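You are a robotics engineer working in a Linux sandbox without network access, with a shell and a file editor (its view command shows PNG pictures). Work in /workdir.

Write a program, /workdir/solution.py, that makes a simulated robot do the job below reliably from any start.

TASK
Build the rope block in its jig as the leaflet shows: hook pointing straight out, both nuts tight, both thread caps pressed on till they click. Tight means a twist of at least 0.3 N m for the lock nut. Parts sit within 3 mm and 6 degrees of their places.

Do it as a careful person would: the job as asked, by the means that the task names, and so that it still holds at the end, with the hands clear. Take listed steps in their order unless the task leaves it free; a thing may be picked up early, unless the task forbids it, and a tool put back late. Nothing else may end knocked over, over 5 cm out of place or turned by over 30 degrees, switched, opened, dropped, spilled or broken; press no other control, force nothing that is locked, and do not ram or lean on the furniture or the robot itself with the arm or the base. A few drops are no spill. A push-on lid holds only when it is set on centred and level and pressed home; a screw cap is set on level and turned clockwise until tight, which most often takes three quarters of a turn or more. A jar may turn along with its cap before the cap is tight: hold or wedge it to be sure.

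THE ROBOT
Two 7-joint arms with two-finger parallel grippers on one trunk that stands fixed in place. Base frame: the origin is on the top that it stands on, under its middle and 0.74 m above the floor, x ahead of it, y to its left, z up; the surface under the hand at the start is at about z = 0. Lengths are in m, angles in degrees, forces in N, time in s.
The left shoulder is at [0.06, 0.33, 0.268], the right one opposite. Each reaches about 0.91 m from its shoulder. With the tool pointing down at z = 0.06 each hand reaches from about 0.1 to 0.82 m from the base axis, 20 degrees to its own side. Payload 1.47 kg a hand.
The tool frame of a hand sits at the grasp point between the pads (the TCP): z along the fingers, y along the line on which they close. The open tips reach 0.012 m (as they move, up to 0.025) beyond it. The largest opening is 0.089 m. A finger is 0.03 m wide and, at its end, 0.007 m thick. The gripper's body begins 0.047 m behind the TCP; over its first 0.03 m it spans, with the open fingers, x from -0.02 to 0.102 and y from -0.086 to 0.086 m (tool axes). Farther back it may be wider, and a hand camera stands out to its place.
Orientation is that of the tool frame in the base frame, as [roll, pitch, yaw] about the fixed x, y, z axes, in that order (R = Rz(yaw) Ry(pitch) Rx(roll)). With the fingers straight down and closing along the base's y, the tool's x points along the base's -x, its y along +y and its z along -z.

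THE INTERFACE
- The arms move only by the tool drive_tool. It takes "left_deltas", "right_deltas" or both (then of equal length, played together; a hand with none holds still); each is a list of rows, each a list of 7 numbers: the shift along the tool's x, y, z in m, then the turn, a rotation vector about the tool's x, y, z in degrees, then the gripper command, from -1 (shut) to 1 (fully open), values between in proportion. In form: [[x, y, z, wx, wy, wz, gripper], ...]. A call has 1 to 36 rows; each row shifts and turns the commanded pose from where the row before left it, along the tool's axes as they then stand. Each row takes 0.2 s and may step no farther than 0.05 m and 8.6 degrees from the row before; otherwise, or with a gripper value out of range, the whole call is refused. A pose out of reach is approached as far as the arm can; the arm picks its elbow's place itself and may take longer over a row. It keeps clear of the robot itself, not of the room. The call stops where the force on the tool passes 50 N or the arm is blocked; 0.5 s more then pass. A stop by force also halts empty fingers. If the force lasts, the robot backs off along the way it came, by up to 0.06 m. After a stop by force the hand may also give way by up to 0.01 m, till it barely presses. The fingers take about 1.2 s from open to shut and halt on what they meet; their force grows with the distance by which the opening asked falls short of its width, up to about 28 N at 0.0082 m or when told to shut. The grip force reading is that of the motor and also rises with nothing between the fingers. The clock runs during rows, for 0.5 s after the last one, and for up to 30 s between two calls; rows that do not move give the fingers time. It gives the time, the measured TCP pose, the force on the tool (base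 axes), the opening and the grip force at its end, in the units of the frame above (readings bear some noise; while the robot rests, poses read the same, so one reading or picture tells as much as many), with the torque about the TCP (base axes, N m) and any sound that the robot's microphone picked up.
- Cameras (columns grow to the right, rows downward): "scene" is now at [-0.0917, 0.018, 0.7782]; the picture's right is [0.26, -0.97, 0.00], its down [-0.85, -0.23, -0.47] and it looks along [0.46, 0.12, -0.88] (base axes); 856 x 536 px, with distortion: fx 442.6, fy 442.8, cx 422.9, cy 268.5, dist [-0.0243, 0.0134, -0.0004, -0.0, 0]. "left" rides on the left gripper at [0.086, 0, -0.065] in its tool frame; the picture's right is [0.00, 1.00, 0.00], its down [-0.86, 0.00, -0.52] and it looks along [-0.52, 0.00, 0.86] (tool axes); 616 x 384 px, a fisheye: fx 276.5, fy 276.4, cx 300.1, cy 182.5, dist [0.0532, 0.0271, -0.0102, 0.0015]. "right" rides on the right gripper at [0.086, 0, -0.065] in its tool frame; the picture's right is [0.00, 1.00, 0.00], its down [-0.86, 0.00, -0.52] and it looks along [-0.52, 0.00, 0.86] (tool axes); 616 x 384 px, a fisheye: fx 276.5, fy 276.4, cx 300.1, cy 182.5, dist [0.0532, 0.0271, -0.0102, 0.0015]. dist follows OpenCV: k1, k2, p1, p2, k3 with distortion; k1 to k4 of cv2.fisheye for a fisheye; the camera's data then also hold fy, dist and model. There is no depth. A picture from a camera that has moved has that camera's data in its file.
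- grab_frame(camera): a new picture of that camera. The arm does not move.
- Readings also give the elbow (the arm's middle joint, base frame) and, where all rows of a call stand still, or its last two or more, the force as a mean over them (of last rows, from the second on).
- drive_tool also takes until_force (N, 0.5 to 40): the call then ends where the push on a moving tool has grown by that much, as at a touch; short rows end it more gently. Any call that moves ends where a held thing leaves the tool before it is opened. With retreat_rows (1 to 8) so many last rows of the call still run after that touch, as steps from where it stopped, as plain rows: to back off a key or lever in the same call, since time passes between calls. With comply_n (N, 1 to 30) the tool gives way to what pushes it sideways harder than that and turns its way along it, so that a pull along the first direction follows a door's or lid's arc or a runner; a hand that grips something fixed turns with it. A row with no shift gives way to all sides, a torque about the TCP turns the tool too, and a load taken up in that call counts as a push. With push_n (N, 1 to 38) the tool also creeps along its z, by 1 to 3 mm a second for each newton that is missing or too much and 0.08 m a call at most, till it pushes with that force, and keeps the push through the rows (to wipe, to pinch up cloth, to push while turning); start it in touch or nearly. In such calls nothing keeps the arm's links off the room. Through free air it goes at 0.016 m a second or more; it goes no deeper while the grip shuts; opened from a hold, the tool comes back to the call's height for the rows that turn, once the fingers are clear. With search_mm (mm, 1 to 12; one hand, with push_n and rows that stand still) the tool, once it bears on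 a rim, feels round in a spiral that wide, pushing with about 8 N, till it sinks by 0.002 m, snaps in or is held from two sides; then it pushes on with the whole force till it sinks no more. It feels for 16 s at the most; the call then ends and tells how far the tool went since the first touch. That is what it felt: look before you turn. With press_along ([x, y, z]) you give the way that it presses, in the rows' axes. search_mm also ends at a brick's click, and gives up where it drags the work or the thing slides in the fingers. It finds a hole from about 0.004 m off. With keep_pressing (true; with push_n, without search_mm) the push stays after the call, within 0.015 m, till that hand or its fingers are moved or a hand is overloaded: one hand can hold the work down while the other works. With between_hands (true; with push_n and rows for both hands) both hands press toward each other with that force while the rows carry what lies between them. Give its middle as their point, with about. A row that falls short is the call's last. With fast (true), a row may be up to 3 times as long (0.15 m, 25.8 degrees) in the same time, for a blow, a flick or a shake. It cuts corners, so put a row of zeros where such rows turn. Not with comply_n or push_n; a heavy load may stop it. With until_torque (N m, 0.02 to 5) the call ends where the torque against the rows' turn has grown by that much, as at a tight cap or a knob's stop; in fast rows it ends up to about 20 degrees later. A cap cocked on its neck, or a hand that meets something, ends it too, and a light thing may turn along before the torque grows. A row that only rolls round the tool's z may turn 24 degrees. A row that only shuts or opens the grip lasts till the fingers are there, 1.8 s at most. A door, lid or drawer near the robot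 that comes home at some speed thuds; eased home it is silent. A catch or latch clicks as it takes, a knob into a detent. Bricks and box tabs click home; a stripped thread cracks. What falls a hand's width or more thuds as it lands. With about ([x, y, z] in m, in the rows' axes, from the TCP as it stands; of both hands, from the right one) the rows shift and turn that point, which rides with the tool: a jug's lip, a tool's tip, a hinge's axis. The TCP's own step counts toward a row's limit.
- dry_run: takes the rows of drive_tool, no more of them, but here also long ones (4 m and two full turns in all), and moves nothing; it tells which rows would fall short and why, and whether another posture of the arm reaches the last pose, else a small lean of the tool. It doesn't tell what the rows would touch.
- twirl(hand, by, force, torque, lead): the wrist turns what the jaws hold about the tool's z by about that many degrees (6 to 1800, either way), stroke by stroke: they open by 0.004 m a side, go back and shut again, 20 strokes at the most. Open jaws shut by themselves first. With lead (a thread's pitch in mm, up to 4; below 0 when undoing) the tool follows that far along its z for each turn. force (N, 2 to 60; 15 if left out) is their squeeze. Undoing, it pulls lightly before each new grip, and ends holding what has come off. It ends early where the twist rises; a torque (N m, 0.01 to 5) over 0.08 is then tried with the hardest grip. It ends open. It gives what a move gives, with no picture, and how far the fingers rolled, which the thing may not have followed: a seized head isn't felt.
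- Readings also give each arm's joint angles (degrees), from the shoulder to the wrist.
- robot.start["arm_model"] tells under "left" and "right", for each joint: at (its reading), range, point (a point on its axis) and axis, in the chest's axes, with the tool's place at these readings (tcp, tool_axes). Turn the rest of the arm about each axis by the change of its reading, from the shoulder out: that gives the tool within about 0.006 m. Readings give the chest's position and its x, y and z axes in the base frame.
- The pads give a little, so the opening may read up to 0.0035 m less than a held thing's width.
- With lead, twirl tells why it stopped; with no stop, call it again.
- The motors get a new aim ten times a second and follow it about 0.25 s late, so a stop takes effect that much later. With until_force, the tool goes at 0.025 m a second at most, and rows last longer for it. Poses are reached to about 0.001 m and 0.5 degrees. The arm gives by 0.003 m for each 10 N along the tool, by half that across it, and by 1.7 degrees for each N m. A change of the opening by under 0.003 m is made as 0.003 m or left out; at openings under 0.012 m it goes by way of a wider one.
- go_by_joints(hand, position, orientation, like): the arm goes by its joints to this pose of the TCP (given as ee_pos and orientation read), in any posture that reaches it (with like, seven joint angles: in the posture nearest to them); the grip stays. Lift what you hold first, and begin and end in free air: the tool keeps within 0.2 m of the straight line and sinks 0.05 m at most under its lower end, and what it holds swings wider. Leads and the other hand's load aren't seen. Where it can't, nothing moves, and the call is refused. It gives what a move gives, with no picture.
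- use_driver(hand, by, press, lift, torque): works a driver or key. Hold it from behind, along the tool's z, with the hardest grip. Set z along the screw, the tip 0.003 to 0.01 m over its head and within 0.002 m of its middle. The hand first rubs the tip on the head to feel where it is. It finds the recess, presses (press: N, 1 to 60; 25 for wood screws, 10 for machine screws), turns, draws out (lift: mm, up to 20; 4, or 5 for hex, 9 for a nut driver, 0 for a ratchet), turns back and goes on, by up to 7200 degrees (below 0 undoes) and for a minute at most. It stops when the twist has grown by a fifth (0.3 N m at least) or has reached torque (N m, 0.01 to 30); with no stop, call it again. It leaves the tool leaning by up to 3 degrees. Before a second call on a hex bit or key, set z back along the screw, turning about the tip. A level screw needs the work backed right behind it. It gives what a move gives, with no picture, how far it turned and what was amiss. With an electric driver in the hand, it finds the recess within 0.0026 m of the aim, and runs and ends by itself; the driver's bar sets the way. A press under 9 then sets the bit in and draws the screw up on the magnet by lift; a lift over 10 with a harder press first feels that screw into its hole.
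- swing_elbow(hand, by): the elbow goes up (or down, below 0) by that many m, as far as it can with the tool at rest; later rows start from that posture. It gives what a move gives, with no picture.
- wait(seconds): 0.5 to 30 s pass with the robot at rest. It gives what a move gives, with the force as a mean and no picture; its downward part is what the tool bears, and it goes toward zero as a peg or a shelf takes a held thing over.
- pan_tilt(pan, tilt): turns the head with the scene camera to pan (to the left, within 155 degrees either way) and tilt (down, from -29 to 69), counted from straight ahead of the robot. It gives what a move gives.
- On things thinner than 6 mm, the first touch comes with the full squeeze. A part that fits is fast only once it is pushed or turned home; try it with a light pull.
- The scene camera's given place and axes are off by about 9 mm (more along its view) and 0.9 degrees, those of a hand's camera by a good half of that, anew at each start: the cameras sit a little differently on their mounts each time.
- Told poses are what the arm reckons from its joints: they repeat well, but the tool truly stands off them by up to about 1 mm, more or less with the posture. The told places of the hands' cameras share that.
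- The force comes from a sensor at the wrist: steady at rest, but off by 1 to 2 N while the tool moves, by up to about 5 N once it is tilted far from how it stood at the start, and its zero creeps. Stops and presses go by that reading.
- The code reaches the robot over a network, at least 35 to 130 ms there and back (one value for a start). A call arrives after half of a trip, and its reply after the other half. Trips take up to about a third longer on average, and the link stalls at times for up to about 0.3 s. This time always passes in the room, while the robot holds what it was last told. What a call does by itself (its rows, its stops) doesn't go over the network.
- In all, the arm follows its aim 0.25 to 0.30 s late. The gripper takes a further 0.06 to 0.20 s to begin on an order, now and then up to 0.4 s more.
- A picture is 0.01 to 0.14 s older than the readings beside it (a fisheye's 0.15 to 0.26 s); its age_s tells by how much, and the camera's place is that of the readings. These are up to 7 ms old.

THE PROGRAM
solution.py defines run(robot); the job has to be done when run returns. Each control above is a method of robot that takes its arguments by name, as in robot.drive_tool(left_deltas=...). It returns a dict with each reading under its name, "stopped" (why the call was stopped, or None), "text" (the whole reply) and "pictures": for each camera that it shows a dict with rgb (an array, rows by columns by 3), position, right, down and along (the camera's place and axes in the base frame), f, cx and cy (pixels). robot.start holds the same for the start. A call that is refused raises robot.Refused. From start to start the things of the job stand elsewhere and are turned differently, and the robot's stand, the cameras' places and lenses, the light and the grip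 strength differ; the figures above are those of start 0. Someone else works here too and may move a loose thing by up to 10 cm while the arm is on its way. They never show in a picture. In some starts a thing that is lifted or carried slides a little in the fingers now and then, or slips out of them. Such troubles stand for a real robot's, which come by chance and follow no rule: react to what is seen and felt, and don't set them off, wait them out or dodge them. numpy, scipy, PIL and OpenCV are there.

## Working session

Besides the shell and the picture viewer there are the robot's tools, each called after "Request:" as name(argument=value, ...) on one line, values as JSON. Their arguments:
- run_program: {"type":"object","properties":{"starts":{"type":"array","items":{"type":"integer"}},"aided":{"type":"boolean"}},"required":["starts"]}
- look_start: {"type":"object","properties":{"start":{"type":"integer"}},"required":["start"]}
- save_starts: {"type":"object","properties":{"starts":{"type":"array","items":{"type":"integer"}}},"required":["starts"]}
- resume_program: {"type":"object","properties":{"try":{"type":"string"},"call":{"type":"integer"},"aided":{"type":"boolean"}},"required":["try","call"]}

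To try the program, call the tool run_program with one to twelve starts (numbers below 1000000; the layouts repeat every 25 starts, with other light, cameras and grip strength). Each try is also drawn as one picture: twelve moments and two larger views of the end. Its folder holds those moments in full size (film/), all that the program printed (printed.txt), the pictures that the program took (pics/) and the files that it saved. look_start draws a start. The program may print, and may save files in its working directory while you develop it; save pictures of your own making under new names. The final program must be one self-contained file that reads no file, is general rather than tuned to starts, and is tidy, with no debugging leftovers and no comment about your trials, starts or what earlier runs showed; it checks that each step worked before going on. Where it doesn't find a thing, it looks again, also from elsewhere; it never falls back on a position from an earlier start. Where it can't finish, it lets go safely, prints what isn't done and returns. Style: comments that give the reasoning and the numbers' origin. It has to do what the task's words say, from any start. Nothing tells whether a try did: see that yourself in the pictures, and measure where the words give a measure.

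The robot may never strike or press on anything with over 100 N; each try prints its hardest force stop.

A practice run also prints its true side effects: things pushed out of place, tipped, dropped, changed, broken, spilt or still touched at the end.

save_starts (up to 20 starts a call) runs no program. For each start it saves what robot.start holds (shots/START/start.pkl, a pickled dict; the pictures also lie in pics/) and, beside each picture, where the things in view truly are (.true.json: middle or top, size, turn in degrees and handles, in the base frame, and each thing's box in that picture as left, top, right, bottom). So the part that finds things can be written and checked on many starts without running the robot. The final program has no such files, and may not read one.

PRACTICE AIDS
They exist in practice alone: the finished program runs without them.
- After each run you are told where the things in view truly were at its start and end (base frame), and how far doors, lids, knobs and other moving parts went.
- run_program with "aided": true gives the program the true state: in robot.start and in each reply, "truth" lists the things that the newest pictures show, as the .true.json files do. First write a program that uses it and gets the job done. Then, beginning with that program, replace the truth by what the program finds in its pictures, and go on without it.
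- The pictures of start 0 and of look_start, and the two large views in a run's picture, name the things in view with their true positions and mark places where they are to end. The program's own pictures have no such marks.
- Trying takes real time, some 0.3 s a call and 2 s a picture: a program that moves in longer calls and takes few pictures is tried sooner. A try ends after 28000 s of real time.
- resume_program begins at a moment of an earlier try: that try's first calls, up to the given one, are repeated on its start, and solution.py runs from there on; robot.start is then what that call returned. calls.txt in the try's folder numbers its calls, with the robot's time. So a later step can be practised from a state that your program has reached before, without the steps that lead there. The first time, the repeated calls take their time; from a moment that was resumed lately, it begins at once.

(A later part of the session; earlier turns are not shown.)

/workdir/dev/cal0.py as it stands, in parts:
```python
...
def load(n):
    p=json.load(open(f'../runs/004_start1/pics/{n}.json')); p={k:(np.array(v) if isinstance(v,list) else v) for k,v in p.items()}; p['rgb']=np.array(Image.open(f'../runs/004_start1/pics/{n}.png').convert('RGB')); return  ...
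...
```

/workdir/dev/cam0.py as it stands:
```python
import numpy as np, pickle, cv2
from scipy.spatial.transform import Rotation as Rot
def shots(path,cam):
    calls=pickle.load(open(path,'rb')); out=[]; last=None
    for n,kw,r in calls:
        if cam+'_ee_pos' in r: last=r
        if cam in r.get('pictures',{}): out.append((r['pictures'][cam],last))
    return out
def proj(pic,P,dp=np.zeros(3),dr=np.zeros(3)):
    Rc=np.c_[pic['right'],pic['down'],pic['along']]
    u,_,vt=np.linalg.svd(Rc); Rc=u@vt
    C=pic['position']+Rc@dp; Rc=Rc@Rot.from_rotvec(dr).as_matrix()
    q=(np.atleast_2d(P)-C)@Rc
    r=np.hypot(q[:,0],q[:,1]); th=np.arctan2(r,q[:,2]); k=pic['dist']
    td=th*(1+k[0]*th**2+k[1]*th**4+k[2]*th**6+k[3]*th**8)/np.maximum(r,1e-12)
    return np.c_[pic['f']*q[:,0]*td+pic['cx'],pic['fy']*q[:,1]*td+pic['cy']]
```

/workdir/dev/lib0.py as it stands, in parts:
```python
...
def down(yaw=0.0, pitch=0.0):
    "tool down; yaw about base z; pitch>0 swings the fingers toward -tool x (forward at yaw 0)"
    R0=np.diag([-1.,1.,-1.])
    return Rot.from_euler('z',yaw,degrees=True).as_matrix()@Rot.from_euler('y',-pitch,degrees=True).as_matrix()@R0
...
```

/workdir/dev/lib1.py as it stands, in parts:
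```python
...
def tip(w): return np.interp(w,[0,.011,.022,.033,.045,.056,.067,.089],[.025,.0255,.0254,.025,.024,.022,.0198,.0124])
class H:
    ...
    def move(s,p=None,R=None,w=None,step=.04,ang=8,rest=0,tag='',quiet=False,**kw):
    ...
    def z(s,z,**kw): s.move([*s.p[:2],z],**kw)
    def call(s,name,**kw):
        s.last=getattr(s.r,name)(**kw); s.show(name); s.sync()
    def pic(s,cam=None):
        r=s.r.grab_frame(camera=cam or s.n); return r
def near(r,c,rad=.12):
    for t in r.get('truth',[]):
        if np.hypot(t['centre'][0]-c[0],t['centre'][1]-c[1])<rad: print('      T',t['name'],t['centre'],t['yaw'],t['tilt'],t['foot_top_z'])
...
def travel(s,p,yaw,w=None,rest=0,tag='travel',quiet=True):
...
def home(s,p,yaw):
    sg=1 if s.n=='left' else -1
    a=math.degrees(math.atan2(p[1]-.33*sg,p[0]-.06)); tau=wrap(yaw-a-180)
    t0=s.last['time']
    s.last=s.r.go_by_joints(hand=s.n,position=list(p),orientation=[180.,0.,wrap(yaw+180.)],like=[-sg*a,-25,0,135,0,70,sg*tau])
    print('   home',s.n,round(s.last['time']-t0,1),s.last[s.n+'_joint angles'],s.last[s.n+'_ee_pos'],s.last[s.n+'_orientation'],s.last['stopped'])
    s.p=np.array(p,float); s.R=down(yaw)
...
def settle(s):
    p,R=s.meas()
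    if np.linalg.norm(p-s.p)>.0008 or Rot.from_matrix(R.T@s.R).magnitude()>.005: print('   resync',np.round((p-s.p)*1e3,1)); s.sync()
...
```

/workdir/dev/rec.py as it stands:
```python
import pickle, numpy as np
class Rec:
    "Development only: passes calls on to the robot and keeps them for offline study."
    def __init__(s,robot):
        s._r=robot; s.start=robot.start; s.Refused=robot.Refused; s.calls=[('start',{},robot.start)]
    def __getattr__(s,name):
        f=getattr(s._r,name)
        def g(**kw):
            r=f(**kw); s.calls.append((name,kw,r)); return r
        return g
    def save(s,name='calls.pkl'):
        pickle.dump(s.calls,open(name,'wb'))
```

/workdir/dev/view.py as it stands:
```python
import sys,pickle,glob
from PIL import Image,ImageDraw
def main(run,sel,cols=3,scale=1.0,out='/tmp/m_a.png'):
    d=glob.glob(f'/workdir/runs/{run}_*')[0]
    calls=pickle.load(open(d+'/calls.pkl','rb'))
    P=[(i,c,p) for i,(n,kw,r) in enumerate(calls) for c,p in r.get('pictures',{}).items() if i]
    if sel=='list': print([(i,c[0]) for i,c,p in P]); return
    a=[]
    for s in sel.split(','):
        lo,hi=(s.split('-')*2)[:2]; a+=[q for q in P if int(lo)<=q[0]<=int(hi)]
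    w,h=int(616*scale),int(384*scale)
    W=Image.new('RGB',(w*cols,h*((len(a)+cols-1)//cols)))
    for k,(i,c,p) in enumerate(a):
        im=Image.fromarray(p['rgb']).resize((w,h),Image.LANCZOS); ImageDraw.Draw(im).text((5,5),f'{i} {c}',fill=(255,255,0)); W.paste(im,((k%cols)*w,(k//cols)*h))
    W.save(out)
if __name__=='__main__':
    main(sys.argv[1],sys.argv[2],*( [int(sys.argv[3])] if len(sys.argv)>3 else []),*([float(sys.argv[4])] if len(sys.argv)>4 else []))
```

```bash
cd /workdir; cat > solution.py <<'EOF'
import sys; sys.path.insert(0,'/workdir/dev')
from lib1 import *
from rec import Rec
def run(robot):
    robot=Rec(robot)
    try: go(robot)
    finally: robot.save()
def go(robot):
    robot.start=robot.wait(seconds=.5)
    L,R=H(robot,'left',g=0),H(robot,'right',g=-1); R.R=down(-48.7); L.R=down(90)
    A=np.array([.3001,-.0297]);B=np.array([.3001,-.0757])
    park={'left':[.38,.33,.25],'right':[.38,-.33,.25]}
    def ins(h,pin,zs,Q):
        h.z(zs-.002,step=.005,until_force=4,quiet=True)
        for k in range(12):
            if h.p[2]<max(zs,.05)+.002: break
            rr=.0009*(1+k//6); an=k*np.pi/3*5
            q=np.array(pin)+rr*np.array([np.cos(an),np.sin(an)])
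            h.move([*q,h.p[2]+.0015],Q,quiet=True)
            h.z(zs-.002,step=.003,until_force=3,quiet=True)
    q=R.p[:2]+[.0022,0]
    R.move([*q,.080],down(-50),rest=2,quiet=True); ins(R,q,.032+.0284,down(-50))
    R.move(w=.021,rest=1,quiet=True); R.z(.16,rest=2,quiet=True); R.settle(); near(R.pic(),A,.1)
    def do(h,xy,yaw,w,z0,grip_z,pin,seat,yaw2,tag,uv=(0,0)):
        print('==',tag)
        h.travel([*xy,.17],yaw,w=w+.016)
        if tag in ('spacer','sheave','bush'):
            c=min((t['centre'][:2] for t in h.pic()['truth'] if tag in t['name']),key=lambda c:np.hypot(c[0]-xy[0],c[1]-xy[1]))
            if np.hypot(c[0]-xy[0],c[1]-xy[1])>.002: print('MOVED',c); h.travel([*c,.17],yaw); xy=c
        h.move([*xy,z0+grip_z+tip(w)],down(yaw),step=.025,rest=1,quiet=True)
        h.move(w=0,rest=1,quiet=True); h.pic()
        zt=.096+grip_z+tip(w)
        h.z(zt+.02,step=.025,quiet=True)
        h.travel([*pin,zt+.02],yaw2,rest=2); h.settle()
        h.move([*pin,zt+.004],down(yaw2),rest=2,quiet=True); r=h.pic()
        ins(h,pin,seat+grip_z+tip(w),down(yaw2))
        h.move(w=w+.010,rest=1,quiet=True)
        h.z(.16,rest=2,quiet=True); h.settle(); r=h.pic(); return r
    do(R,[.34,-.307],-90,.058,.014,0,A,.048,-90,'divider')
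    R.home(park['right'],-90)
    do(L,[.463,.296],90,.022,0,.004,B,.052,90,'spacer')
    do(L,[.286,.375],90,.056,0,.002,A,.052,90,'sheave')
    L.home(park['left'],90)
    near(do(R,[.43,-.307],-90,.058,.014,0,A,.068,-90,'top'),A)
    R.travel([.466,-.237,.12],136-240,w=.03,rest=2); R.pic()
    R.z(.0255+.002,step=.02,rest=2,quiet=True); R.move(w=0,rest=2,tag='nut'); R.pic()
    R.z(.15,quiet=True); R.travel([*A,.15],-90,rest=2); R.move([*A,.128],down(-90),rest=2,tag='above'); near(R.pic(),A,.01)
    R.z(.11,step=.003,until_force=3,tag='touch'); near(R.pic(),A,.01)
EOF
```

```text
(no output)
```

Request:
resume_program(try="012_start1", call=25, aided=true)

```text
start 1: the program ran to its end; ended at 138 s after 69 calls; force stops 0; side effects: block nut1 is still touched; picture: runs/013_start1/film.png
truly, at the start (base frame, m): rope sheave middle [0.286, 0.375, 0.008], turned 148.0 degrees; rope sheave middle [0.325, 0.227, 0.008], turned 17.0 degrees; rope sheave middle [0.235, 0.108, 0.008], turned 155.0 degrees; divider plate middle [0.25, -0.323, 0.016], turned -90.0 degrees; black spacer middle [0.401, -0.113, 0.008], turned -75.0 degrees; divider plate middle [0.34, -0.323, 0.016], turned -90.0 degrees; black spacer middle [0.463, 0.296, 0.008], turned -43.0 degrees; top cheek plate middle [0.43, -0.323, 0.017], turned -90.0 degrees; brass hook bush middle [0.378, 0.308, 0.008], turned -171.0 degrees; lifting hook middle [0.471, 0.017, 0.008], turned 93.0 degrees; lock nut middle [0.341, 0.301, 0.006], turned 4.0 degrees; thread cap middle [0.467, -0.107, 0.008], turned 108.0 degrees; lock nut middle [0.466, -0.237, 0.006], turned 136.0 degrees; thread cap middle [0.212, -0.106, 0.008], turned 99.0 degrees; block leaflet middle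 [0.627, -0.119, 0.133], turned -90.0 degrees; pinned cheek plate middle [0.3, -0.046, 0.051], turned -90.0 degrees
truly, at the end (base frame, m): rope sheave middle [0.3, -0.029, 0.036], turned 146.0 degrees; rope sheave middle [0.325, 0.227, 0.008], turned 17.0 degrees; rope sheave middle [0.361, -0.033, 0.015], turned -19.0 degrees; divider plate middle [0.25, -0.323, 0.016], turned -90.0 degrees; divider plate middle [0.3, -0.045, 0.027], turned -90.0 degrees; black spacer middle [0.3, -0.075, 0.042], turned -43.0 degrees; top cheek plate middle [0.3, -0.045, 0.05], turned -90.0 degrees; brass hook bush middle [0.378, 0.308, 0.008], turned -171.0 degrees; lifting hook middle [0.471, 0.017, 0.008], turned 93.0 degrees; lock nut middle [0.341, 0.301, 0.006], turned 4.0 degrees; thread cap middle [0.467, -0.107, 0.008], turned 108.0 degrees; lock nut middle [0.3, -0.029, 0.09], turned 150.0 degrees; thread cap middle [0.212, -0.106, 0.008], turned 99.0 degrees; pinned cheek plate middle [0.3, -0.045, 0.051], turned -90.0 degrees; block leaflet middle [0.627, -0.119, 0.133], turned -90.0 degrees; blue box spanner middle [0.33, -0.45, 0.054], turned 0.0 degrees
   resync [-1.  -1.2  0.3]
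      T rope sheave [0.302, -0.031, 0.144] 153.0 0 [0.136, 0.153]
      T black spacer [0.3, -0.077, 0.02] -69.0 0 [0.012, 0.028]
      T pinned cheek plate [0.301, -0.047, 0.051] -91.0 0 [0.006, 0.096]
== divider
   J [5.2, -34.7, -0.9, 157.9, -0.1, 57.0, -85.3]
   J [22.4, -10.0, 28.7, 142.6, 7.0, 46.3, -44.0]
   resync [-0.5 -0.2 -0.1]
   home right 1.9 [4.0, -30.8, -3.4, 141.6, -1.9, 69.0, -88.2] [0.3795, -0.3302, 0.2504] [179.9, 0.0, 89.9] None
== spacer
   J [4.0, -8.3, 0.9, 136.2, -0.1, 52.0, -85.0]
   J [31.9, 7.0, 28.2, 123.9, -4.2, 50.3, -27.4]
   resync [-1.8  0.4 -0.6]
   resync [0.1 0.4 0.5]
== sheave
   J [0.2, -49.4, -11.2, 165.1, -9.2, 64.1, -93.3]
   J [30.7, 0.0, 25.4, 132.5, 0.4, 47.6, -34.4]
   resync [ 0.9 -0.1 -0.2]
   home left 2.8 [1.8, -30.6, -1.3, 141.6, -0.9, 68.9, -89.1] [0.3798, 0.3293, 0.2497] [-179.9, 0.2, -90.1] None
== top
   J [5.8, -14.6, -2.1, 142.4, -0.8, 52.3, -85.7]
   J [26.5, -9.5, 24.7, 142.4, 5.4, 46.3, -42.8]
      T rope sheave [0.3, -0.03, 0.036] 146.0 4 [0.025, 0.047]
      T rope sheave [0.361, -0.033, 0.015] -19.0 16 [-0.003, 0.032]
      T black spacer [0.3, -0.076, 0.02] -66.0 0 [0.012, 0.028]
      T divider plate [0.3, -0.046, 0.027] -90.0 8 [0.019, 0.035]
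      T black spacer [0.3, -0.076, 0.042] -43.0 5 [0.033, 0.051]
      T top cheek plate [0.3, -0.046, 0.05] -89.0 7 [0.041, 0.058]
      T thread cap [0.212, -0.106, 0.008] 99.0 0 [0.0, 0.015]
      T pinned cheek plate [0.3, -0.046, 0.051] -90.0 0 [0.006, 0.096]
   J [8.2, -0.7, 4.7, 137.1, 0.0, 43.7, -62.8]
r nut t=129.9 p=[0.4659, -0.237, 0.0276] o=[-179.9, 0.1, 75.8] F=[-0.3, 0.0, -0.1] M=[0.0, -0.04, 0.0] w=0.0196 gf=27.6  {}
   J [26.3, -11.2, 24.6, 141.7, 6.6, 48.6, -44.0]
r above t=135.5 p=[0.2994, -0.0296, 0.1283] o=[180.0, 0.1, 90.1] F=[0.2, 0.1, -0.4] M=[-0.01, 0.02, 0.01] w=0.0196 gf=27.2  {}
      T rope sheave [0.3, -0.03, 0.036] 146.0 4 [0.025, 0.047]
      T lock nut [0.299, -0.029, 0.107] 150.0 0 [0.101, 0.113]
r touch t=137.8 p=[0.3002, -0.0294, 0.1112] o=[180.0, 0.1, 90.1] F=[0.2, -0.2, -0.2] M=[0.02, 0.05, 0.0] w=0.0196 gf=27.6 stopped in row 7 (right hand): t {}
      T rope sheave [0.3, -0.029, 0.036] 146.0 4 [0.025, 0.047]
      T lock nut [0.3, -0.029, 0.09] 150.0 0 [0.084, 0.096]
```

```bash
cd /workdir; tail -3 runs/012_start1/calls.txt; head -3 runs/012_start1/calls.txt
```

```text
92 136.9 s drive_tool
93 140.4 s drive_tool
94 140.5 s grab_frame
1 2.4 s go_by_joints
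2 4.4 s go_by_joints
3 6.7 s drive_tool
```

Request:
resume_program(try="012_start1", call=94, aided=true)

```text
start 1: the program ran to its end; ended at 257 s after 81 calls; force stops 0; side effects: block nut1 is still touched; picture: runs/014_start1/film.png
truly, at the start (base frame, m): rope sheave middle [0.286, 0.375, 0.008], turned 148.0 degrees; rope sheave middle [0.325, 0.227, 0.008], turned 17.0 degrees; rope sheave middle [0.235, 0.108, 0.008], turned 155.0 degrees; divider plate middle [0.25, -0.323, 0.016], turned -90.0 degrees; black spacer middle [0.401, -0.113, 0.008], turned -75.0 degrees; divider plate middle [0.34, -0.323, 0.016], turned -90.0 degrees; black spacer middle [0.463, 0.296, 0.008], turned -43.0 degrees; top cheek plate middle [0.43, -0.323, 0.017], turned -90.0 degrees; brass hook bush middle [0.378, 0.308, 0.008], turned -171.0 degrees; lifting hook middle [0.471, 0.017, 0.008], turned 93.0 degrees; lock nut middle [0.341, 0.301, 0.006], turned 4.0 degrees; thread cap middle [0.467, -0.107, 0.008], turned 108.0 degrees; lock nut middle [0.466, -0.237, 0.006], turned 136.0 degrees; thread cap middle [0.212, -0.106, 0.008], turned 99.0 degrees; block leaflet middle [0.627, -0.119, 0.133], turned -90.0 degrees; pinned cheek plate middle [0.3, -0.046, 0.051], turned -90.0 degrees
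truly, at the end (base frame, m): rope sheave middle [0.301, -0.03, 0.06], turned 148.0 degrees; rope sheave middle [0.3, -0.03, 0.04], turned 17.0 degrees; rope sheave middle [0.3, -0.03, 0.02], turned 155.0 degrees; divider plate middle [0.3, -0.046, 0.03], turned -90.0 degrees; divider plate middle [0.3, -0.046, 0.05], turned -90.0 degrees; black spacer middle [0.299, -0.076, 0.06], turned -42.0 degrees; top cheek plate middle [0.3, -0.046, 0.071], turned -90.0 degrees; lifting hook middle [0.302, -0.111, 0.04], turned -88.0 degrees; lock nut middle [0.341, 0.301, 0.006], turned 4.0 degrees; thread cap middle [0.467, -0.107, 0.008], turned 108.0 degrees; lock nut middle [0.3, -0.03, 0.09], turned 151.0 degrees; thread cap middle [0.212, -0.106, 0.008], turned 99.0 degrees; pinned cheek plate middle [0.3, -0.046, 0.051], turned -90.0 degrees; block leaflet middle [0.627, -0.119, 0.133], turned -90.0 degrees; blue box spanner middle [0.33, -0.45, 0.054], turned 0.0 degrees
0.01] w=0.022 gf=27.3 stopped in row 8 (left hand): th {}
   resync [-0.8 -0.1  0.2]
== sheave
   J [1.8, -50.3, -13.5, 165.7, -11.0, 64.0, -92.1]
   J [34.6, -0.2, 21.6, 133.0, 0.2, 47.2, -34.0]
   resync [ 0.2  0.8 -1.2]
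l  t=219.7 p=[0.3006, -0.0299, 0.0748] o=[180.0, -0.1, -89.9] F=[0.3, -0.6, -1.4] M=[0.08, 0.06, 0.01] w=0.0552 gf=27.6 stopped in row 10 (left hand): t {}
   home left 2.2 [1.7, -30.5, -1.6, 141.4, -0.6, 69.1, -89.6] [0.3798, 0.3303, 0.2503] [180.0, -0.2, -90.2] None
== top
   J [2.8, -14.8, 0.7, 142.6, 0.3, 52.2, -86.6]
   J [23.9, -9.6, 27.3, 142.5, 6.2, 46.1, -43.5]
   resync [ 0.3  0.4 -0.8]
r  t=239.7 p=[0.3002, -0.0298, 0.0898] o=[-180.0, -0.1, 90.0] F=[0.1, 0.0, -1.5] M=[0.02, 0.0, 0.01] w=0.058 gf=27.0 stopped in row 7 (right hand): t {}
      T rope sheave [0.301, -0.03, 0.06] 148.0 0 [0.052, 0.068]
      T rope sheave [0.3, -0.031, 0.04] 17.0 0 [0.032, 0.048]
      T rope sheave [0.301, -0.03, 0.02] 155.0 0 [0.012, 0.028]
      T divider plate [0.3, -0.047, 0.03] -90.0 0 [0.028, 0.032]
      T divider plate [0.3, -0.046, 0.05] -90.0 0 [0.048, 0.052]
      T black spacer [0.3, -0.077, 0.06] -42.0 0 [0.052, 0.068]
      T top cheek plate [0.3, -0.046, 0.071] -90.0 0 [0.068, 0.074]
      T brass hook bush [0.3, -0.077, 0.04] -169.0 0 [0.032, 0.048]
      T lifting hook [0.302, -0.111, 0.04] -88.0 0 [0.032, 0.047]
      T thread cap [0.212, -0.106, 0.008] 99.0 0 [0.0, 0.015]
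      T pinned cheek plate [0.3, -0.046, 0.051] -90.0 0 [0.006, 0.096]
   J [5.7, -1.1, 7.1, 137.3, 0.3, 43.7, -63.2]
r nut t=249.0 p=[0.4661, -0.2368, 0.0286] o=[-180.0, -0.1, 75.9] F=[0.0, 0.1, 0.1] M=[-0.02, 0.0, 0.0] w=0.0196 gf=27.6  {}
   J [24.1, -11.1, 26.9, 141.3, 6.5, 49.0, -43.7]
r above t=254.6 p=[0.2995, -0.0289, 0.1281] o=[-179.9, 0.2, 90.0] F=[0.7, 0.2, -0.1] M=[-0.03, 0.1, 0.0] w=0.0196 gf=28.1  {}
      T rope sheave [0.301, -0.03, 0.06] 148.0 0 [0.052, 0.068]
      T rope sheave [0.3, -0.031, 0.04] 17.0 0 [0.032, 0.048]
      T rope sheave [0.301, -0.03, 0.02] 155.0 0 [0.012, 0.028]
      T lock nut [0.3, -0.029, 0.105] 150.0 0 [0.099, 0.111]
r touch t=256.8 p=[0.3002, -0.0296, 0.1125] o=[-179.9, 0.2, 90.0] F=[-0.2, -0.1, 0.3] M=[-0.01, -0.04, 0.0] w=0.0196 gf=27.7 stopped in row 7 (right hand): t {}
      T rope sheave [0.301, -0.03, 0.06] 148.0 0 [0.052, 0.068]
      T rope sheave [0.3, -0.03, 0.04] 17.0 0 [0.032, 0.048]
      T rope sheave [0.3, -0.03, 0.02] 155.0 0 [0.012, 0.028]
      T lock nut [0.3, -0.03, 0.09] 151.0 0 [0.084, 0.096]
```

```bash
cd /workdir; tail -1 runs/014_start1/calls.txt; cat > solution.py <<'EOF'
import sys; sys.path.insert(0,'/workdir/dev')
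from lib1 import *
from rec import Rec
def run(robot):
    robot=Rec(robot)
    try: go(robot)
    finally: robot.save()
def go(robot):
    robot.start=robot.wait(seconds=.5)
    R=H(robot,'right',g=-1); R.R=down(-90)
    A=np.array([.3001,-.0297]);B=np.array([.3001,-.0757])
    def st():
        for t in R.pic()['truth']:
            if 'nut' in t['name'] and t['centre'][2]>.05: print('    ',t['centre'],t['yaw'],t['tilt'],t['foot_top_z'])
    for k in range(5):
        R.call('twirl',hand='right',by=720,lead=1.5,torque=.5,force=20); print('   J7',R.last['right_joint angles'][6]); st()
        if k==0: print(R.last['text'][:600])
EOF
```

```text
175 256.9 s grab_frame
```

Request:
resume_program(try="014_start1", call=175, aided=true)

```text
start 1: the program ran to its end; ended at 471 s after 11 calls; force stops 0; side effects: none; picture: runs/015_start1/film.png
truly, at the start (base frame, m): rope sheave middle [0.286, 0.375, 0.008], turned 148.0 degrees; rope sheave middle [0.325, 0.227, 0.008], turned 17.0 degrees; rope sheave middle [0.235, 0.108, 0.008], turned 155.0 degrees; divider plate middle [0.25, -0.323, 0.016], turned -90.0 degrees; black spacer middle [0.401, -0.113, 0.008], turned -75.0 degrees; divider plate middle [0.34, -0.323, 0.016], turned -90.0 degrees; black spacer middle [0.463, 0.296, 0.008], turned -43.0 degrees; top cheek plate middle [0.43, -0.323, 0.017], turned -90.0 degrees; brass hook bush middle [0.378, 0.308, 0.008], turned -171.0 degrees; lifting hook middle [0.471, 0.017, 0.008], turned 93.0 degrees; lock nut middle [0.341, 0.301, 0.006], turned 4.0 degrees; thread cap middle [0.467, -0.107, 0.008], turned 108.0 degrees; lock nut middle [0.466, -0.237, 0.006], turned 136.0 degrees; thread cap middle [0.212, -0.106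, 0.008], turned 99.0 degrees; block leaflet middle [0.627, -0.119, 0.133], turned -90.0 degrees; pinned cheek plate middle [0.3, -0.046, 0.051], turned -90.0 degrees
truly, at the end (base frame, m): rope sheave middle [0.302, -0.03, 0.06], turned 145.0 degrees; rope sheave middle [0.301, -0.03, 0.04], turned 15.0 degrees; rope sheave middle [0.302, -0.03, 0.02], turned 152.0 degrees; divider plate middle [0.301, -0.046, 0.03], turned -93.0 degrees; divider plate middle [0.3, -0.045, 0.05], turned -93.0 degrees; black spacer middle [0.299, -0.076, 0.06], turned -45.0 degrees; top cheek plate middle [0.3, -0.046, 0.071], turned -93.0 degrees; lifting hook middle [0.302, -0.11, 0.04], turned -87.0 degrees; lock nut middle [0.341, 0.301, 0.006], turned 4.0 degrees; thread cap middle [0.467, -0.107, 0.008], turned 108.0 degrees; lock nut middle [0.301, -0.03, 0.081], turned 154.0 degrees; thread cap middle [0.212, -0.106, 0.008], turned 99.0 degrees; pinned cheek plate middle [0.3, -0.046, 0.051], turned -93.0 degrees; block leaflet middle [0.627, -0.119, 0.133], turned -90.0 degrees; blue box spanner middle [0.33, -0.45, 0.054], turned 0.0 degrees
r twirl t=298.8 p=[0.3004, -0.0299, 0.1092] o=[179.9, -0.4, -89.7] F=[0.0, 0.2, -0.3] M=[-0.02, 0.0, 0.0] w=0.0296 gf=0.0  {'fingers rolled': 720.0, 'strokes': 5}
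   J7 137.1
     [0.3, -0.03, 0.087] 152.0 0 [0.081, 0.093]
time: 298.8
left_ee_pos: [0.3802, 0.3302, 0.2503]
left_orientation: [180.0, -0.1, -90.2]
left_ft_force: [-0.2, -1.1, 0.0]
left_mean force: [-0.29, -1.08, -0.03]
left_moment: [0.15, 0.0, 0.0]
left_grip_width: 0.066
left_gripper_force: 0.1
left_joint angles: [1.8, -30.5, -1.6, 141.4, -0.7, 69.1, -89.6]
left_elbow: [-0.0432, 0.335, 0.5469]
right_ee_pos: [0.3004, -0.0299, 0.1092]
right_orientation: [179.9, -0.4, -89.7]
right_ft_force: [0.0, 0.2, -0.3]
right_mean force: [-0.1, 0.21, -0.24]
right_moment: [-0.02, 0.0, 0.0]
right_grip_width: 0.0296
right_gripper_force: 0.0
right_joint angles: [15.2, -
r twirl t=348.6 p=[0.3006, -0.0299, 0.1058] o=[179.3, -0.5, -89.2] F=[0.2, 0.5, 0.1] M=[-0.07, 0.03, 0.0] w=0.0296 gf=0.1  {'fingers rolled': 720.0, 'strokes': 5}
   J7 137.0
     [0.3, -0.03, 0.084] 156.0 0 [0.078, 0.09]
r twirl t=398.9 p=[0.3007, -0.0294, 0.1024] o=[179.2, 0.0, -89.3] F=[0.0, 0.6, -0.4] M=[-0.1, 0.0, 0.0] w=0.0304 gf=0.0  {'fingers rolled': 720.0, 'strokes': 5}
   J7 136.9
     [0.3, -0.03, 0.081] -179.0 0 [0.075, 0.087]
r twirl t=442.9 p=[0.3013, -0.0294, 0.1016] o=[-179.7, 1.0, 32.8] F=[0.0, 0.4, -0.4] M=[-0.07, 0.0, 0.01] w=0.0264 gf=0.1 the twist at the wrist rose to t {'fingers rolled': 224.0, 'strokes': 5}
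   J7 15.5
     [0.299, -0.031, 0.081] 160.0 0 [0.075, 0.087]
r twirl t=471.0 p=[0.3015, -0.0298, 0.1007] o=[-179.4, 1.0, 52.6] F=[0.1, 0.6, -0.6] M=[-0.09, 0.01, 0.0] w=0.0296 gf=0.0 the twist at the wrist rose to t {'fingers rolled': 168.0, 'strokes': 4}
   J7 -4.1
     [0.301, -0.03, 0.081] 154.0 0 [0.075, 0.087]
```

```bash
cd /workdir; python3 -c "
import pickle
c=pickle.load(open('runs/015_start1/calls.pkl','rb'))
for n,k,r in c:
    if n=='twirl': print(k,r['stopped']); print([l for l in r['text'].split('\n') if not l.startswith(('left_','right_','chest','head'))][:6])
"; cd dev; python3 view.py 015 3-11 3 0.8
```

```text
{'hand': 'right', 'by': 720, 'lead': 1.5, 'torque': 0.5, 'force': 20} None
['time: 298.8', 'fingers rolled: 720.0', 'strokes: 5']
{'hand': 'right', 'by': 720, 'lead': 1.5, 'torque': 0.5, 'force': 20} None
['time: 348.6', 'fingers rolled: 720.0', 'strokes: 5']
{'hand': 'right', 'by': 720, 'lead': 1.5, 'torque': 0.5, 'force': 20} None
['time: 398.9', 'fingers rolled: 720.0', 'strokes: 5']
{'hand': 'right', 'by': 720, 'lead': 1.5, 'torque': 0.5, 'force': 20} the twist at the wrist rose to the torque asked for
['time: 442.9', 'fingers rolled: 224.0', 'strokes: 5', 'stopped: the twist at the wrist rose to the torque asked for']
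{'hand': 'right', 'by': 720, 'lead': 1.5, 'torque': 0.5, 'force': 20} the twist at the wrist rose to the torque asked for
['time: 471.0', 'fingers rolled: 168.0', 'strokes: 4', 'stopped: the twist at the wrist rose to the torque asked for']
```

View /tmp/m_a.png

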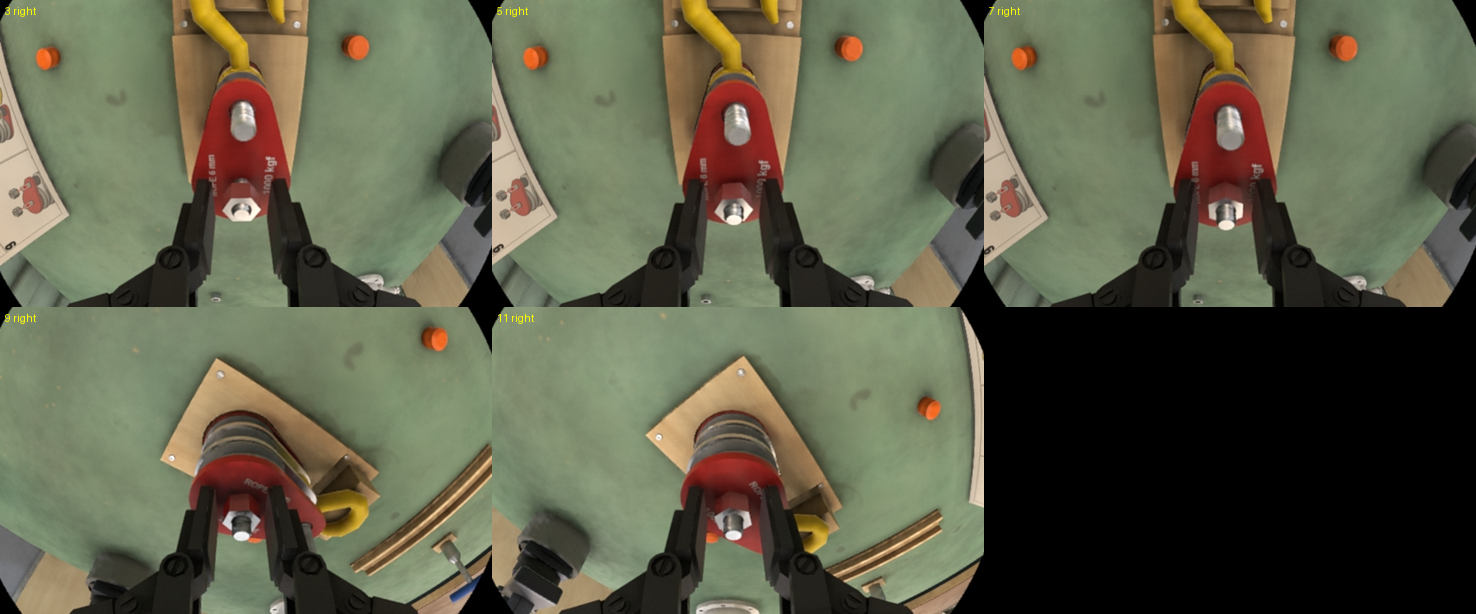

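```bash
cd /workdir; tail -1 runs/015_start1/calls.txt; cat > solution.py <<'EOF'
import sys; sys.path.insert(0,'/workdir/dev')
from lib1 import *
from rec import Rec
def run(robot):
    robot=Rec(robot)
    try: go(robot)
    finally: robot.save()
def go(robot):
    robot.start=robot.wait(seconds=.5)
    R=H(robot,'right',g=-.33); L=H(robot,'left',g=0); L.R=down(90)
    A=np.array([.3012,-.0298]);B=np.array([.2990,-.0757])
    park={'left':[.38,.33,.25],'right':[.38,-.33,.25]}
    def st(h,nm):
        for t in h.pic()['truth']:
            if nm in t['name'] and t['centre'][2]>.05: print('    ',t['centre'],t['yaw'],t['tilt'],t['foot_top_z'])
    R.z(.2,quiet=True); R.home(park['right'],-90)
    L.travel([.341,.301,.12],94,w=.03,rest=2); L.pic()
    L.z(.0255+.002,step=.02,rest=2,quiet=True); L.move(w=0,rest=2,tag='nut'); L.pic()
    L.z(.15,quiet=True); L.travel([*B,.15],90,rest=2); L.move([*B,.128],down(90),rest=2,quiet=True); st(L,'nut')
    L.z(.105,step=.003,until_force=3,tag='touch'); st(L,'nut')
    L.call('twirl',hand='left',by=1800,lead=1.5,torque=.45); st(L,'nut')
    L.call('twirl',hand='left',by=1800,lead=1.5,torque=.45); st(L,'nut')
    L.z(.2,quiet=True); L.home(park['left'],90)
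    for xy,pin in (([.467,-.107],A),([.212,-.106],B)):
        R.travel([*xy,.15],-90,w=.034,rest=2); R.pic()
        R.z(.0255+.003,step=.02,rest=2,quiet=True); R.move(w=0,rest=2,tag='cap'); R.pic()
        R.z(.15,quiet=True); R.travel([*pin,.15],-90,rest=2); R.move([*pin,.129],down(-90),rest=2,quiet=True); st(R,'cap')
        for f in (2,5,10,20):
            R.z(.105,step=.002,until_force=f,tag=f'push{f}'); st(R,'cap')
        R.move(w=.03,rest=1,quiet=True); R.z(.16,rest=2,quiet=True); st(R,'cap')
EOF
```

```text
186 471.1 s grab_frame
```

Request:
resume_program(try="015_start1", call=186, aided=true)

```text
start 1: the program ran to its end; ended at 659 s after 60 calls; force stops 0; side effects: none; picture: runs/016_start1/film.png
truly, at the start (base frame, m): rope sheave middle [0.286, 0.375, 0.008], turned 148.0 degrees; rope sheave middle [0.325, 0.227, 0.008], turned 17.0 degrees; rope sheave middle [0.235, 0.108, 0.008], turned 155.0 degrees; divider plate middle [0.25, -0.323, 0.016], turned -90.0 degrees; black spacer middle [0.401, -0.113, 0.008], turned -75.0 degrees; divider plate middle [0.34, -0.323, 0.016], turned -90.0 degrees; black spacer middle [0.463, 0.296, 0.008], turned -43.0 degrees; top cheek plate middle [0.43, -0.323, 0.017], turned -90.0 degrees; brass hook bush middle [0.378, 0.308, 0.008], turned -171.0 degrees; lifting hook middle [0.471, 0.017, 0.008], turned 93.0 degrees; lock nut middle [0.341, 0.301, 0.006], turned 4.0 degrees; thread cap middle [0.467, -0.107, 0.008], turned 108.0 degrees; lock nut middle [0.466, -0.237, 0.006], turned 136.0 degrees; thread cap middle [0.212, -0.106, 0.008], turned 99.0 degrees; block leaflet middle [0.627, -0.119, 0.133], turned -90.0 degrees; pinned cheek plate middle [0.3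, -0.046, 0.051], turned -90.0 degrees
truly, at the end (base frame, m): rope sheave middle [0.302, -0.03, 0.06], turned 145.0 degrees; rope sheave middle [0.301, -0.03, 0.04], turned 15.0 degrees; rope sheave middle [0.301, -0.029, 0.02], turned 152.0 degrees; divider plate middle [0.301, -0.046, 0.03], turned -93.0 degrees; divider plate middle [0.3, -0.045, 0.05], turned -93.0 degrees; top cheek plate middle [0.3, -0.045, 0.071], turned -93.0 degrees; lifting hook middle [0.302, -0.11, 0.04], turned -87.0 degrees; lock nut middle [0.299, -0.076, 0.081], turned -161.0 degrees; thread cap middle [0.301, -0.03, 0.097], turned 107.0 degrees; lock nut middle [0.301, -0.03, 0.081], turned 154.0 degrees; thread cap middle [0.299, -0.076, 0.096], turned 99.0 degrees; pinned cheek plate middle [0.3, -0.046, 0.051], turned -93.0 degrees; block leaflet middle [0.627, -0.119, 0.133], turned -90.0 degrees; blue box spanner middle [0.33, -0.45, 0.054], turned 0.0 degrees
=[-0.05, 0.0, 0.0] w=0.0176 gf=28.0  {}
   J [24.0, -10.8, 26.7, 141.2, 6.4, 48.7, -43.7]
     [0.303, -0.029, 0.108] 109.0 0 [0.1, 0.115]
r push2 t=631.0 p=[0.3031, -0.0297, 0.1236] o=[180.0, 0.1, 89.8] F=[-0.4, 0.4, 0.1] M=[-0.05, -0.08, 0.0] w=0.0176 gf=27.6 stopped in row 4 (right hand): t {}
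     [0.303, -0.029, 0.104] 109.0 0 [0.096, 0.111]
r push5 t=632.2 p=[0.3032, -0.0297, 0.1236] o=[180.0, 0.1, 89.8] F=[-0.2, 0.0, 0.1] M=[-0.04, -0.02, 0.0] w=0.0176 gf=27.8 stopped in row 3 (right hand): t {}
     [0.303, -0.029, 0.103] 109.0 0 [0.096, 0.111]
r push10 t=633.8 p=[0.3038, -0.0289, 0.1235] o=[180.0, 0.1, 89.8] F=[-0.1, 0.6, -0.4] M=[-0.08, -0.04, 0.01] w=0.0176 gf=28.0 stopped in row 4 (right hand): t {}
     [0.304, -0.028, 0.103] 109.0 0 [0.096, 0.111]
r push20 t=635.9 p=[0.3033, -0.0293, 0.123] o=[179.9, 0.1, 89.8] F=[0.2, 0.2, 0.2] M=[-0.03, 0.0, 0.01] w=0.0176 gf=27.5 stopped in row 7 (right hand): t {}
     [0.303, -0.029, 0.103] 110.0 3 [0.095, 0.111]
     [0.301, -0.03, 0.097] 107.0 0 [0.089, 0.104]
   J [33.2, -38.4, 23.2, 161.4, 17.0, 55.9, -47.7]
r cap t=644.9 p=[0.2116, -0.1063, 0.0286] o=[180.0, 0.1, 89.8] F=[0.0, 0.5, -0.3] M=[-0.09, 0.01, 0.0] w=0.018 gf=27.4  {}
   J [24.0, -18.6, 22.5, 148.2, 9.1, 49.4, -50.3]
     [0.301, -0.03, 0.097] 107.0 0 [0.089, 0.104]
     [0.298, -0.076, 0.108] 99.0 0 [0.101, 0.116]
r push2 t=651.5 p=[0.2986, -0.0762, 0.118] o=[180.0, 0.1, 89.8] F=[0.0, 1.0, 0.0] M=[-0.12, -0.01, 0.0] w=0.018 gf=28.1 stopped in row 8 (right hand): t {}
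     [0.301, -0.03, 0.097] 107.0 0 [0.089, 0.104]
     [0.299, -0.076, 0.097] 99.0 0 [0.089, 0.104]
r push5 t=652.8 p=[0.2989, -0.0759, 0.1179] o=[180.0, 0.1, 89.8] F=[-0.4, 0.5, 0.5] M=[-0.09, -0.01, 0.01] w=0.018 gf=27.7 stopped in row 3 (right hand): t {}
     [0.301, -0.03, 0.097] 107.0 0 [0.089, 0.104]
     [0.299, -0.076, 0.097] 99.0 0 [0.089, 0.104]
r push10 t=654.3 p=[0.2989, -0.0759, 0.1179] o=[180.0, 0.1, 89.8] F=[-0.7, 0.8, 0.4] M=[-0.13, 0.03, 0.0] w=0.018 gf=28.0 stopped in row 4 (right hand): t {}
     [0.301, -0.03, 0.097] 107.0 0 [0.089, 0.104]
     [0.299, -0.076, 0.097] 99.0 0 [0.089, 0.104]
r push20 t=656.3 p=[0.2988, -0.0757, 0.1167] o=[180.0, 0.1, 89.8] F=[-1.5, 0.5, -1.6] M=[0.0, -0.01, 0.0] w=0.018 gf=27.2 stopped in row 7 (right hand): t {'heard': 'snap'}
     [0.301, -0.03, 0.097] 107.0 0 [0.089, 0.104]
     [0.299, -0.076, 0.096] 99.0 0 [0.088, 0.103]
     [0.301, -0.03, 0.097] 107.0 0 [0.089, 0.104]
     [0.299, -0.076, 0.096] 99.0 0 [0.088, 0.103]
```

```bash
cd /workdir; head -16 runs/016_start1/printed.txt | cut -c1-300; cd dev; python3 view.py 016 list; python3 view.py 016 3-24 3 0.8
```

```text
   home right 2.4 [1.4, -30.5, -1.2, 141.5, -0.7, 68.9, -89.2] [0.3803, -0.3305, 0.2496] [179.9, 0.0, 89.7] None
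   J [4.0, -28.4, 2.1, 162.7, 1.4, 45.9, -81.2]
l nut t=481.6 p=[0.3401, 0.3004, 0.0275] o=[179.8, 0.1, -86.0] F=[-0.8, -0.6, 0.3] M=[0.08, -0.11, 0.0] w=0.0168 gf=27.2  {}
   J [26.9, 6.3, 33.4, 124.1, -4.1, 50.6, -27.6]
     [0.297, -0.075, 0.107] 0.0 0 [0.101, 0.113]
     [0.301, -0.03, 0.081] 154.0 0 [0.075, 0.087]
l touch t=490.1 p=[0.2977, -0.0759, 0.117] o=[179.8, -0.2, -90.4] F=[1.0, -0.3, -0.2] M=[0.08, -0.06, 0.0] w=0.0168 gf=28.1 stopped in row 6 (left hand): th {}
     [0.298, -0.076, 0.095] 0.0 0 [0.089, 0.101]
     [0.301, -0.03, 0.081] 154.0 0 [0.075, 0.087]
l twirl t=553.0 p=[0.2982, -0.0748, 0.1122] o=[-179.9, -0.1, 109.5] F=[-0.1, -0.8, 0.0] M=[0.14, 0.0, -0.01] w=0.0264 gf=0.1  {'fingers rolled': 1060.0, 'strokes': 7}
     [0.298, -0.076, 0.085] 20.0 0 [0.079, 0.091]
     [0.301, -0.03, 0.081] 154.0 0 [0.075, 0.087]
l twirl t=613.4 p=[0.2982, -0.0757, 0.1078] o=[179.2, -0.2, 109.2] F=[-0.3, -0.7, 0.3] M=[0.11, -0.03, 0.01] w=0.0264 gf=0.0  {'fingers rolled': 900.0, 'strokes': 6}
     [0.298, -0.076, 0.081] -161.0 0 [0.075, 0.087]
     [0.301, -0.03, 0.081] 154.0 0 [0.075, 0.087]
   home left 2.5 [1.6, -30.5, -1.4, 141.5, -0.5, 69.0, -89.4] [0.3803, 0.3297, 0.2496] [-180.0, -0.2, -90.0] None
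[(5, 'l'), (8, 'l'), (12, 'l'), (14, 'l'), (16, 'l'), (18, 'l'), (22, 'r'), (25, 'r'), (29, 'r'), (31, 'r'), (33, 'r'), (35, 'r'), (37, 'r'), (40, 'r'), (42, 'r'), (45, 'r'), (49, 'r'), (51, 'r'), (53, 'r'), (55, 'r'), (57, 'r'), (60, 'r')]
```

View /tmp/m_a.png

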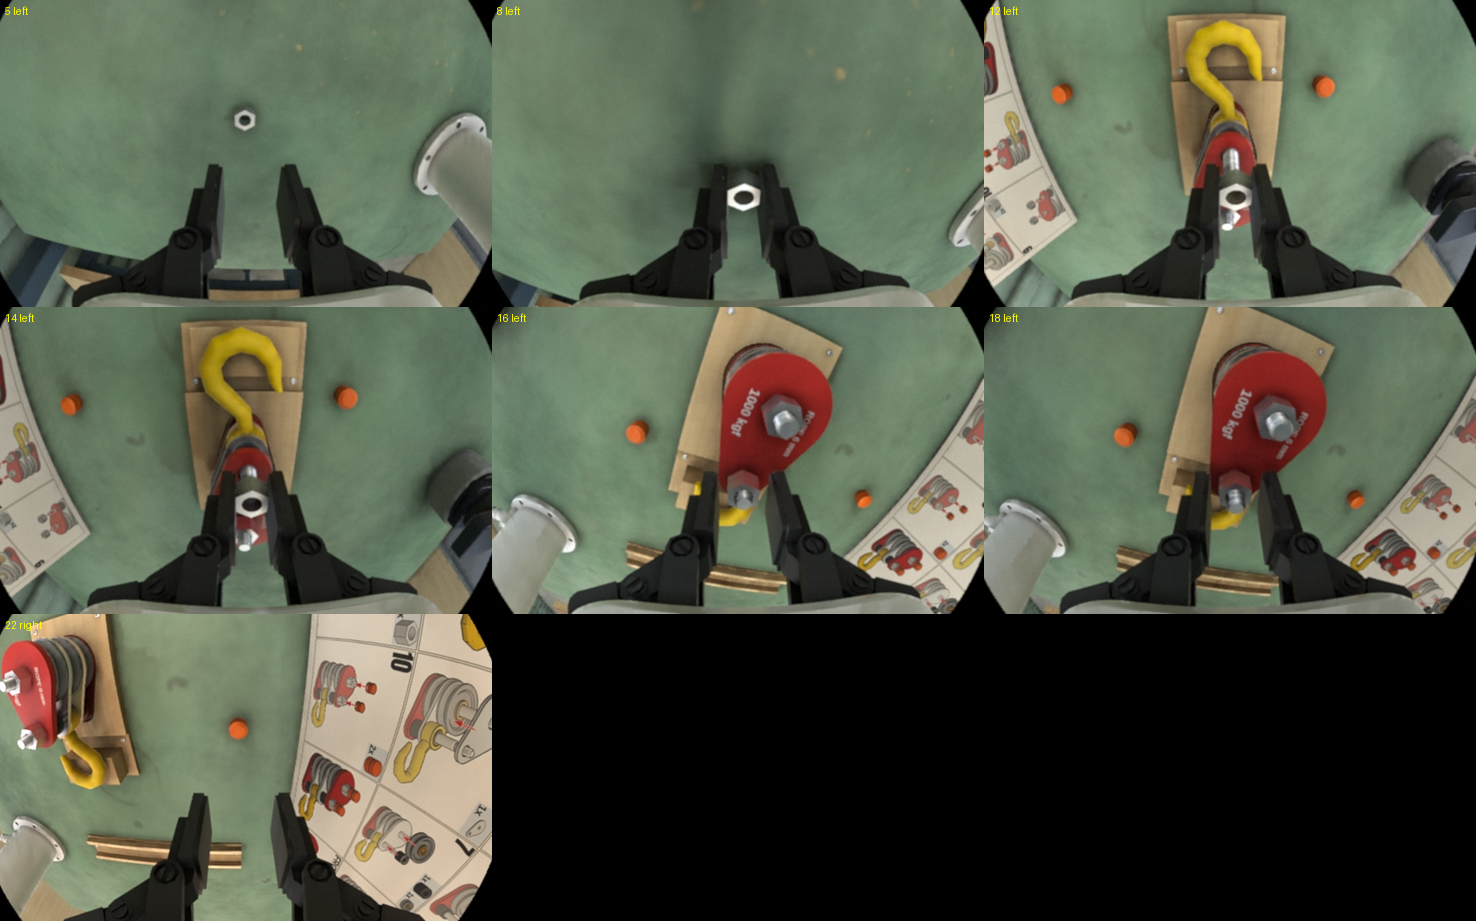

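```bash
cd /workdir/dev; python3 - <<'EOF'
import pickle, numpy as np
from PIL import Image
from cam0 import *
x=np.load('/tmp/cal1.npy')
def crop(run,i,P,h=45,s=5):
    c=pickle.load(open(f'../runs/{run}_start1/calls.pkl','rb')); pic=list(c[i][2]['pictures'].values())[0]
    u,v=proj(pic,np.array(P),x[:3],x[3:6])[0]
    return Image.fromarray(pic['rgb']).crop((int(u-h),int(v-h),int(u+h),int(v+h))).resize((2*h*s,2*h*s),Image.BICUBIC)
ims=[crop('015',3,[.3,-.076,.088]),crop('010',15,[.3,-.053,.08],60,4).resize((450,450)),crop('010',28,[.3,-.053,.08],60,4).resize((450,450)),crop('010',40,[.3,-.053,.08],60,4).resize((450,450)),crop('010',11,[.3,-.06,.09],60,4).resize((450,450)),crop('010',36,[.3,-.04,.09],90,4).resize((450,450))]
W=Image.new('RGB',(1350,900))
for k,i in enumerate(ims): W.paste(i,(k%3*450,k//3*450))
W.save('/tmp/m_a.png')
EOF
```

```text
(no output)
```

View /tmp/m_a.png

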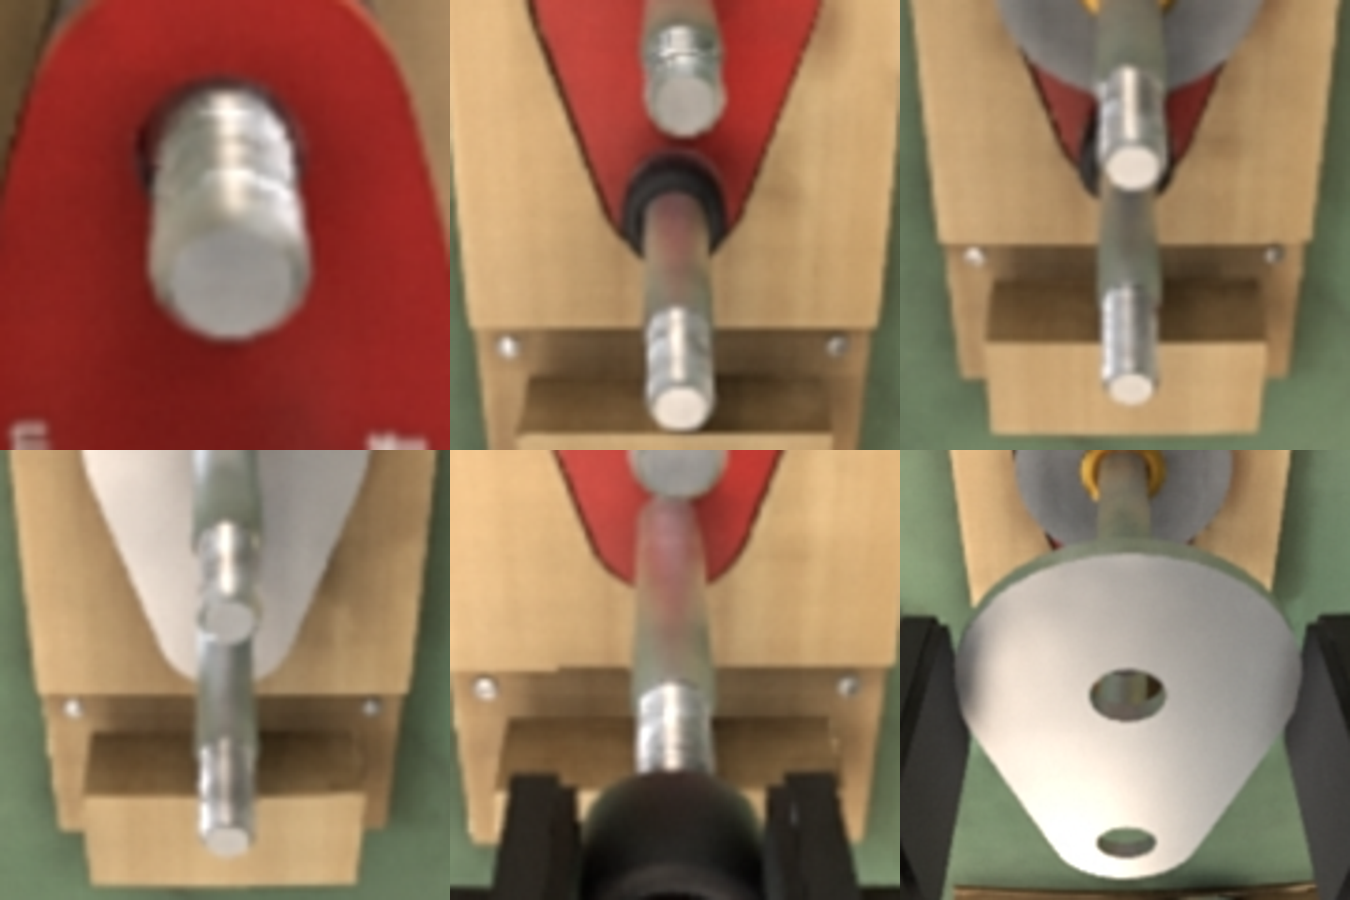

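Request:
save_starts(starts=[25,26,27,34,41,53,104,1005,2006,30007,400008,500010])

```text
shots/25: start.pkl, pics/000_scene.true.json, pics/000_right.true.json, pics/000_left.true.json
shots/26: start.pkl, pics/000_scene.true.json, pics/000_right.true.json, pics/000_left.true.json
shots/27: start.pkl, pics/000_scene.true.json, pics/000_right.true.json, pics/000_left.true.json
shots/34: start.pkl, pics/000_scene.true.json, pics/000_right.true.json, pics/000_left.true.json
shots/41: start.pkl, pics/000_scene.true.json, pics/000_right.true.json, pics/000_left.true.json
shots/53: start.pkl, pics/000_scene.true.json, pics/000_right.true.json, pics/000_left.true.json
shots/104: start.pkl, pics/000_scene.true.json, pics/000_right.true.json, pics/000_left.true.json
shots/1005: start.pkl, pics/000_scene.true.json, pics/000_right.true.json, pics/000_left.true.json
shots/2006: start.pkl, pics/000_scene.true.json, pics/000_right.true.json, pics/000_left.true.json
shots/30007: start.pkl, pics/000_scene.true.json, pics/000_right.true.json, pics/000_left.true.json
shots/400008: start.pkl, pics/000_scene.true.json, pics/000_right.true.json, pics/000_left.true.json
shots/500010: start.pkl, pics/000_scene.true.json, pics/000_right.true.json, pics/000_left.true.json
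```

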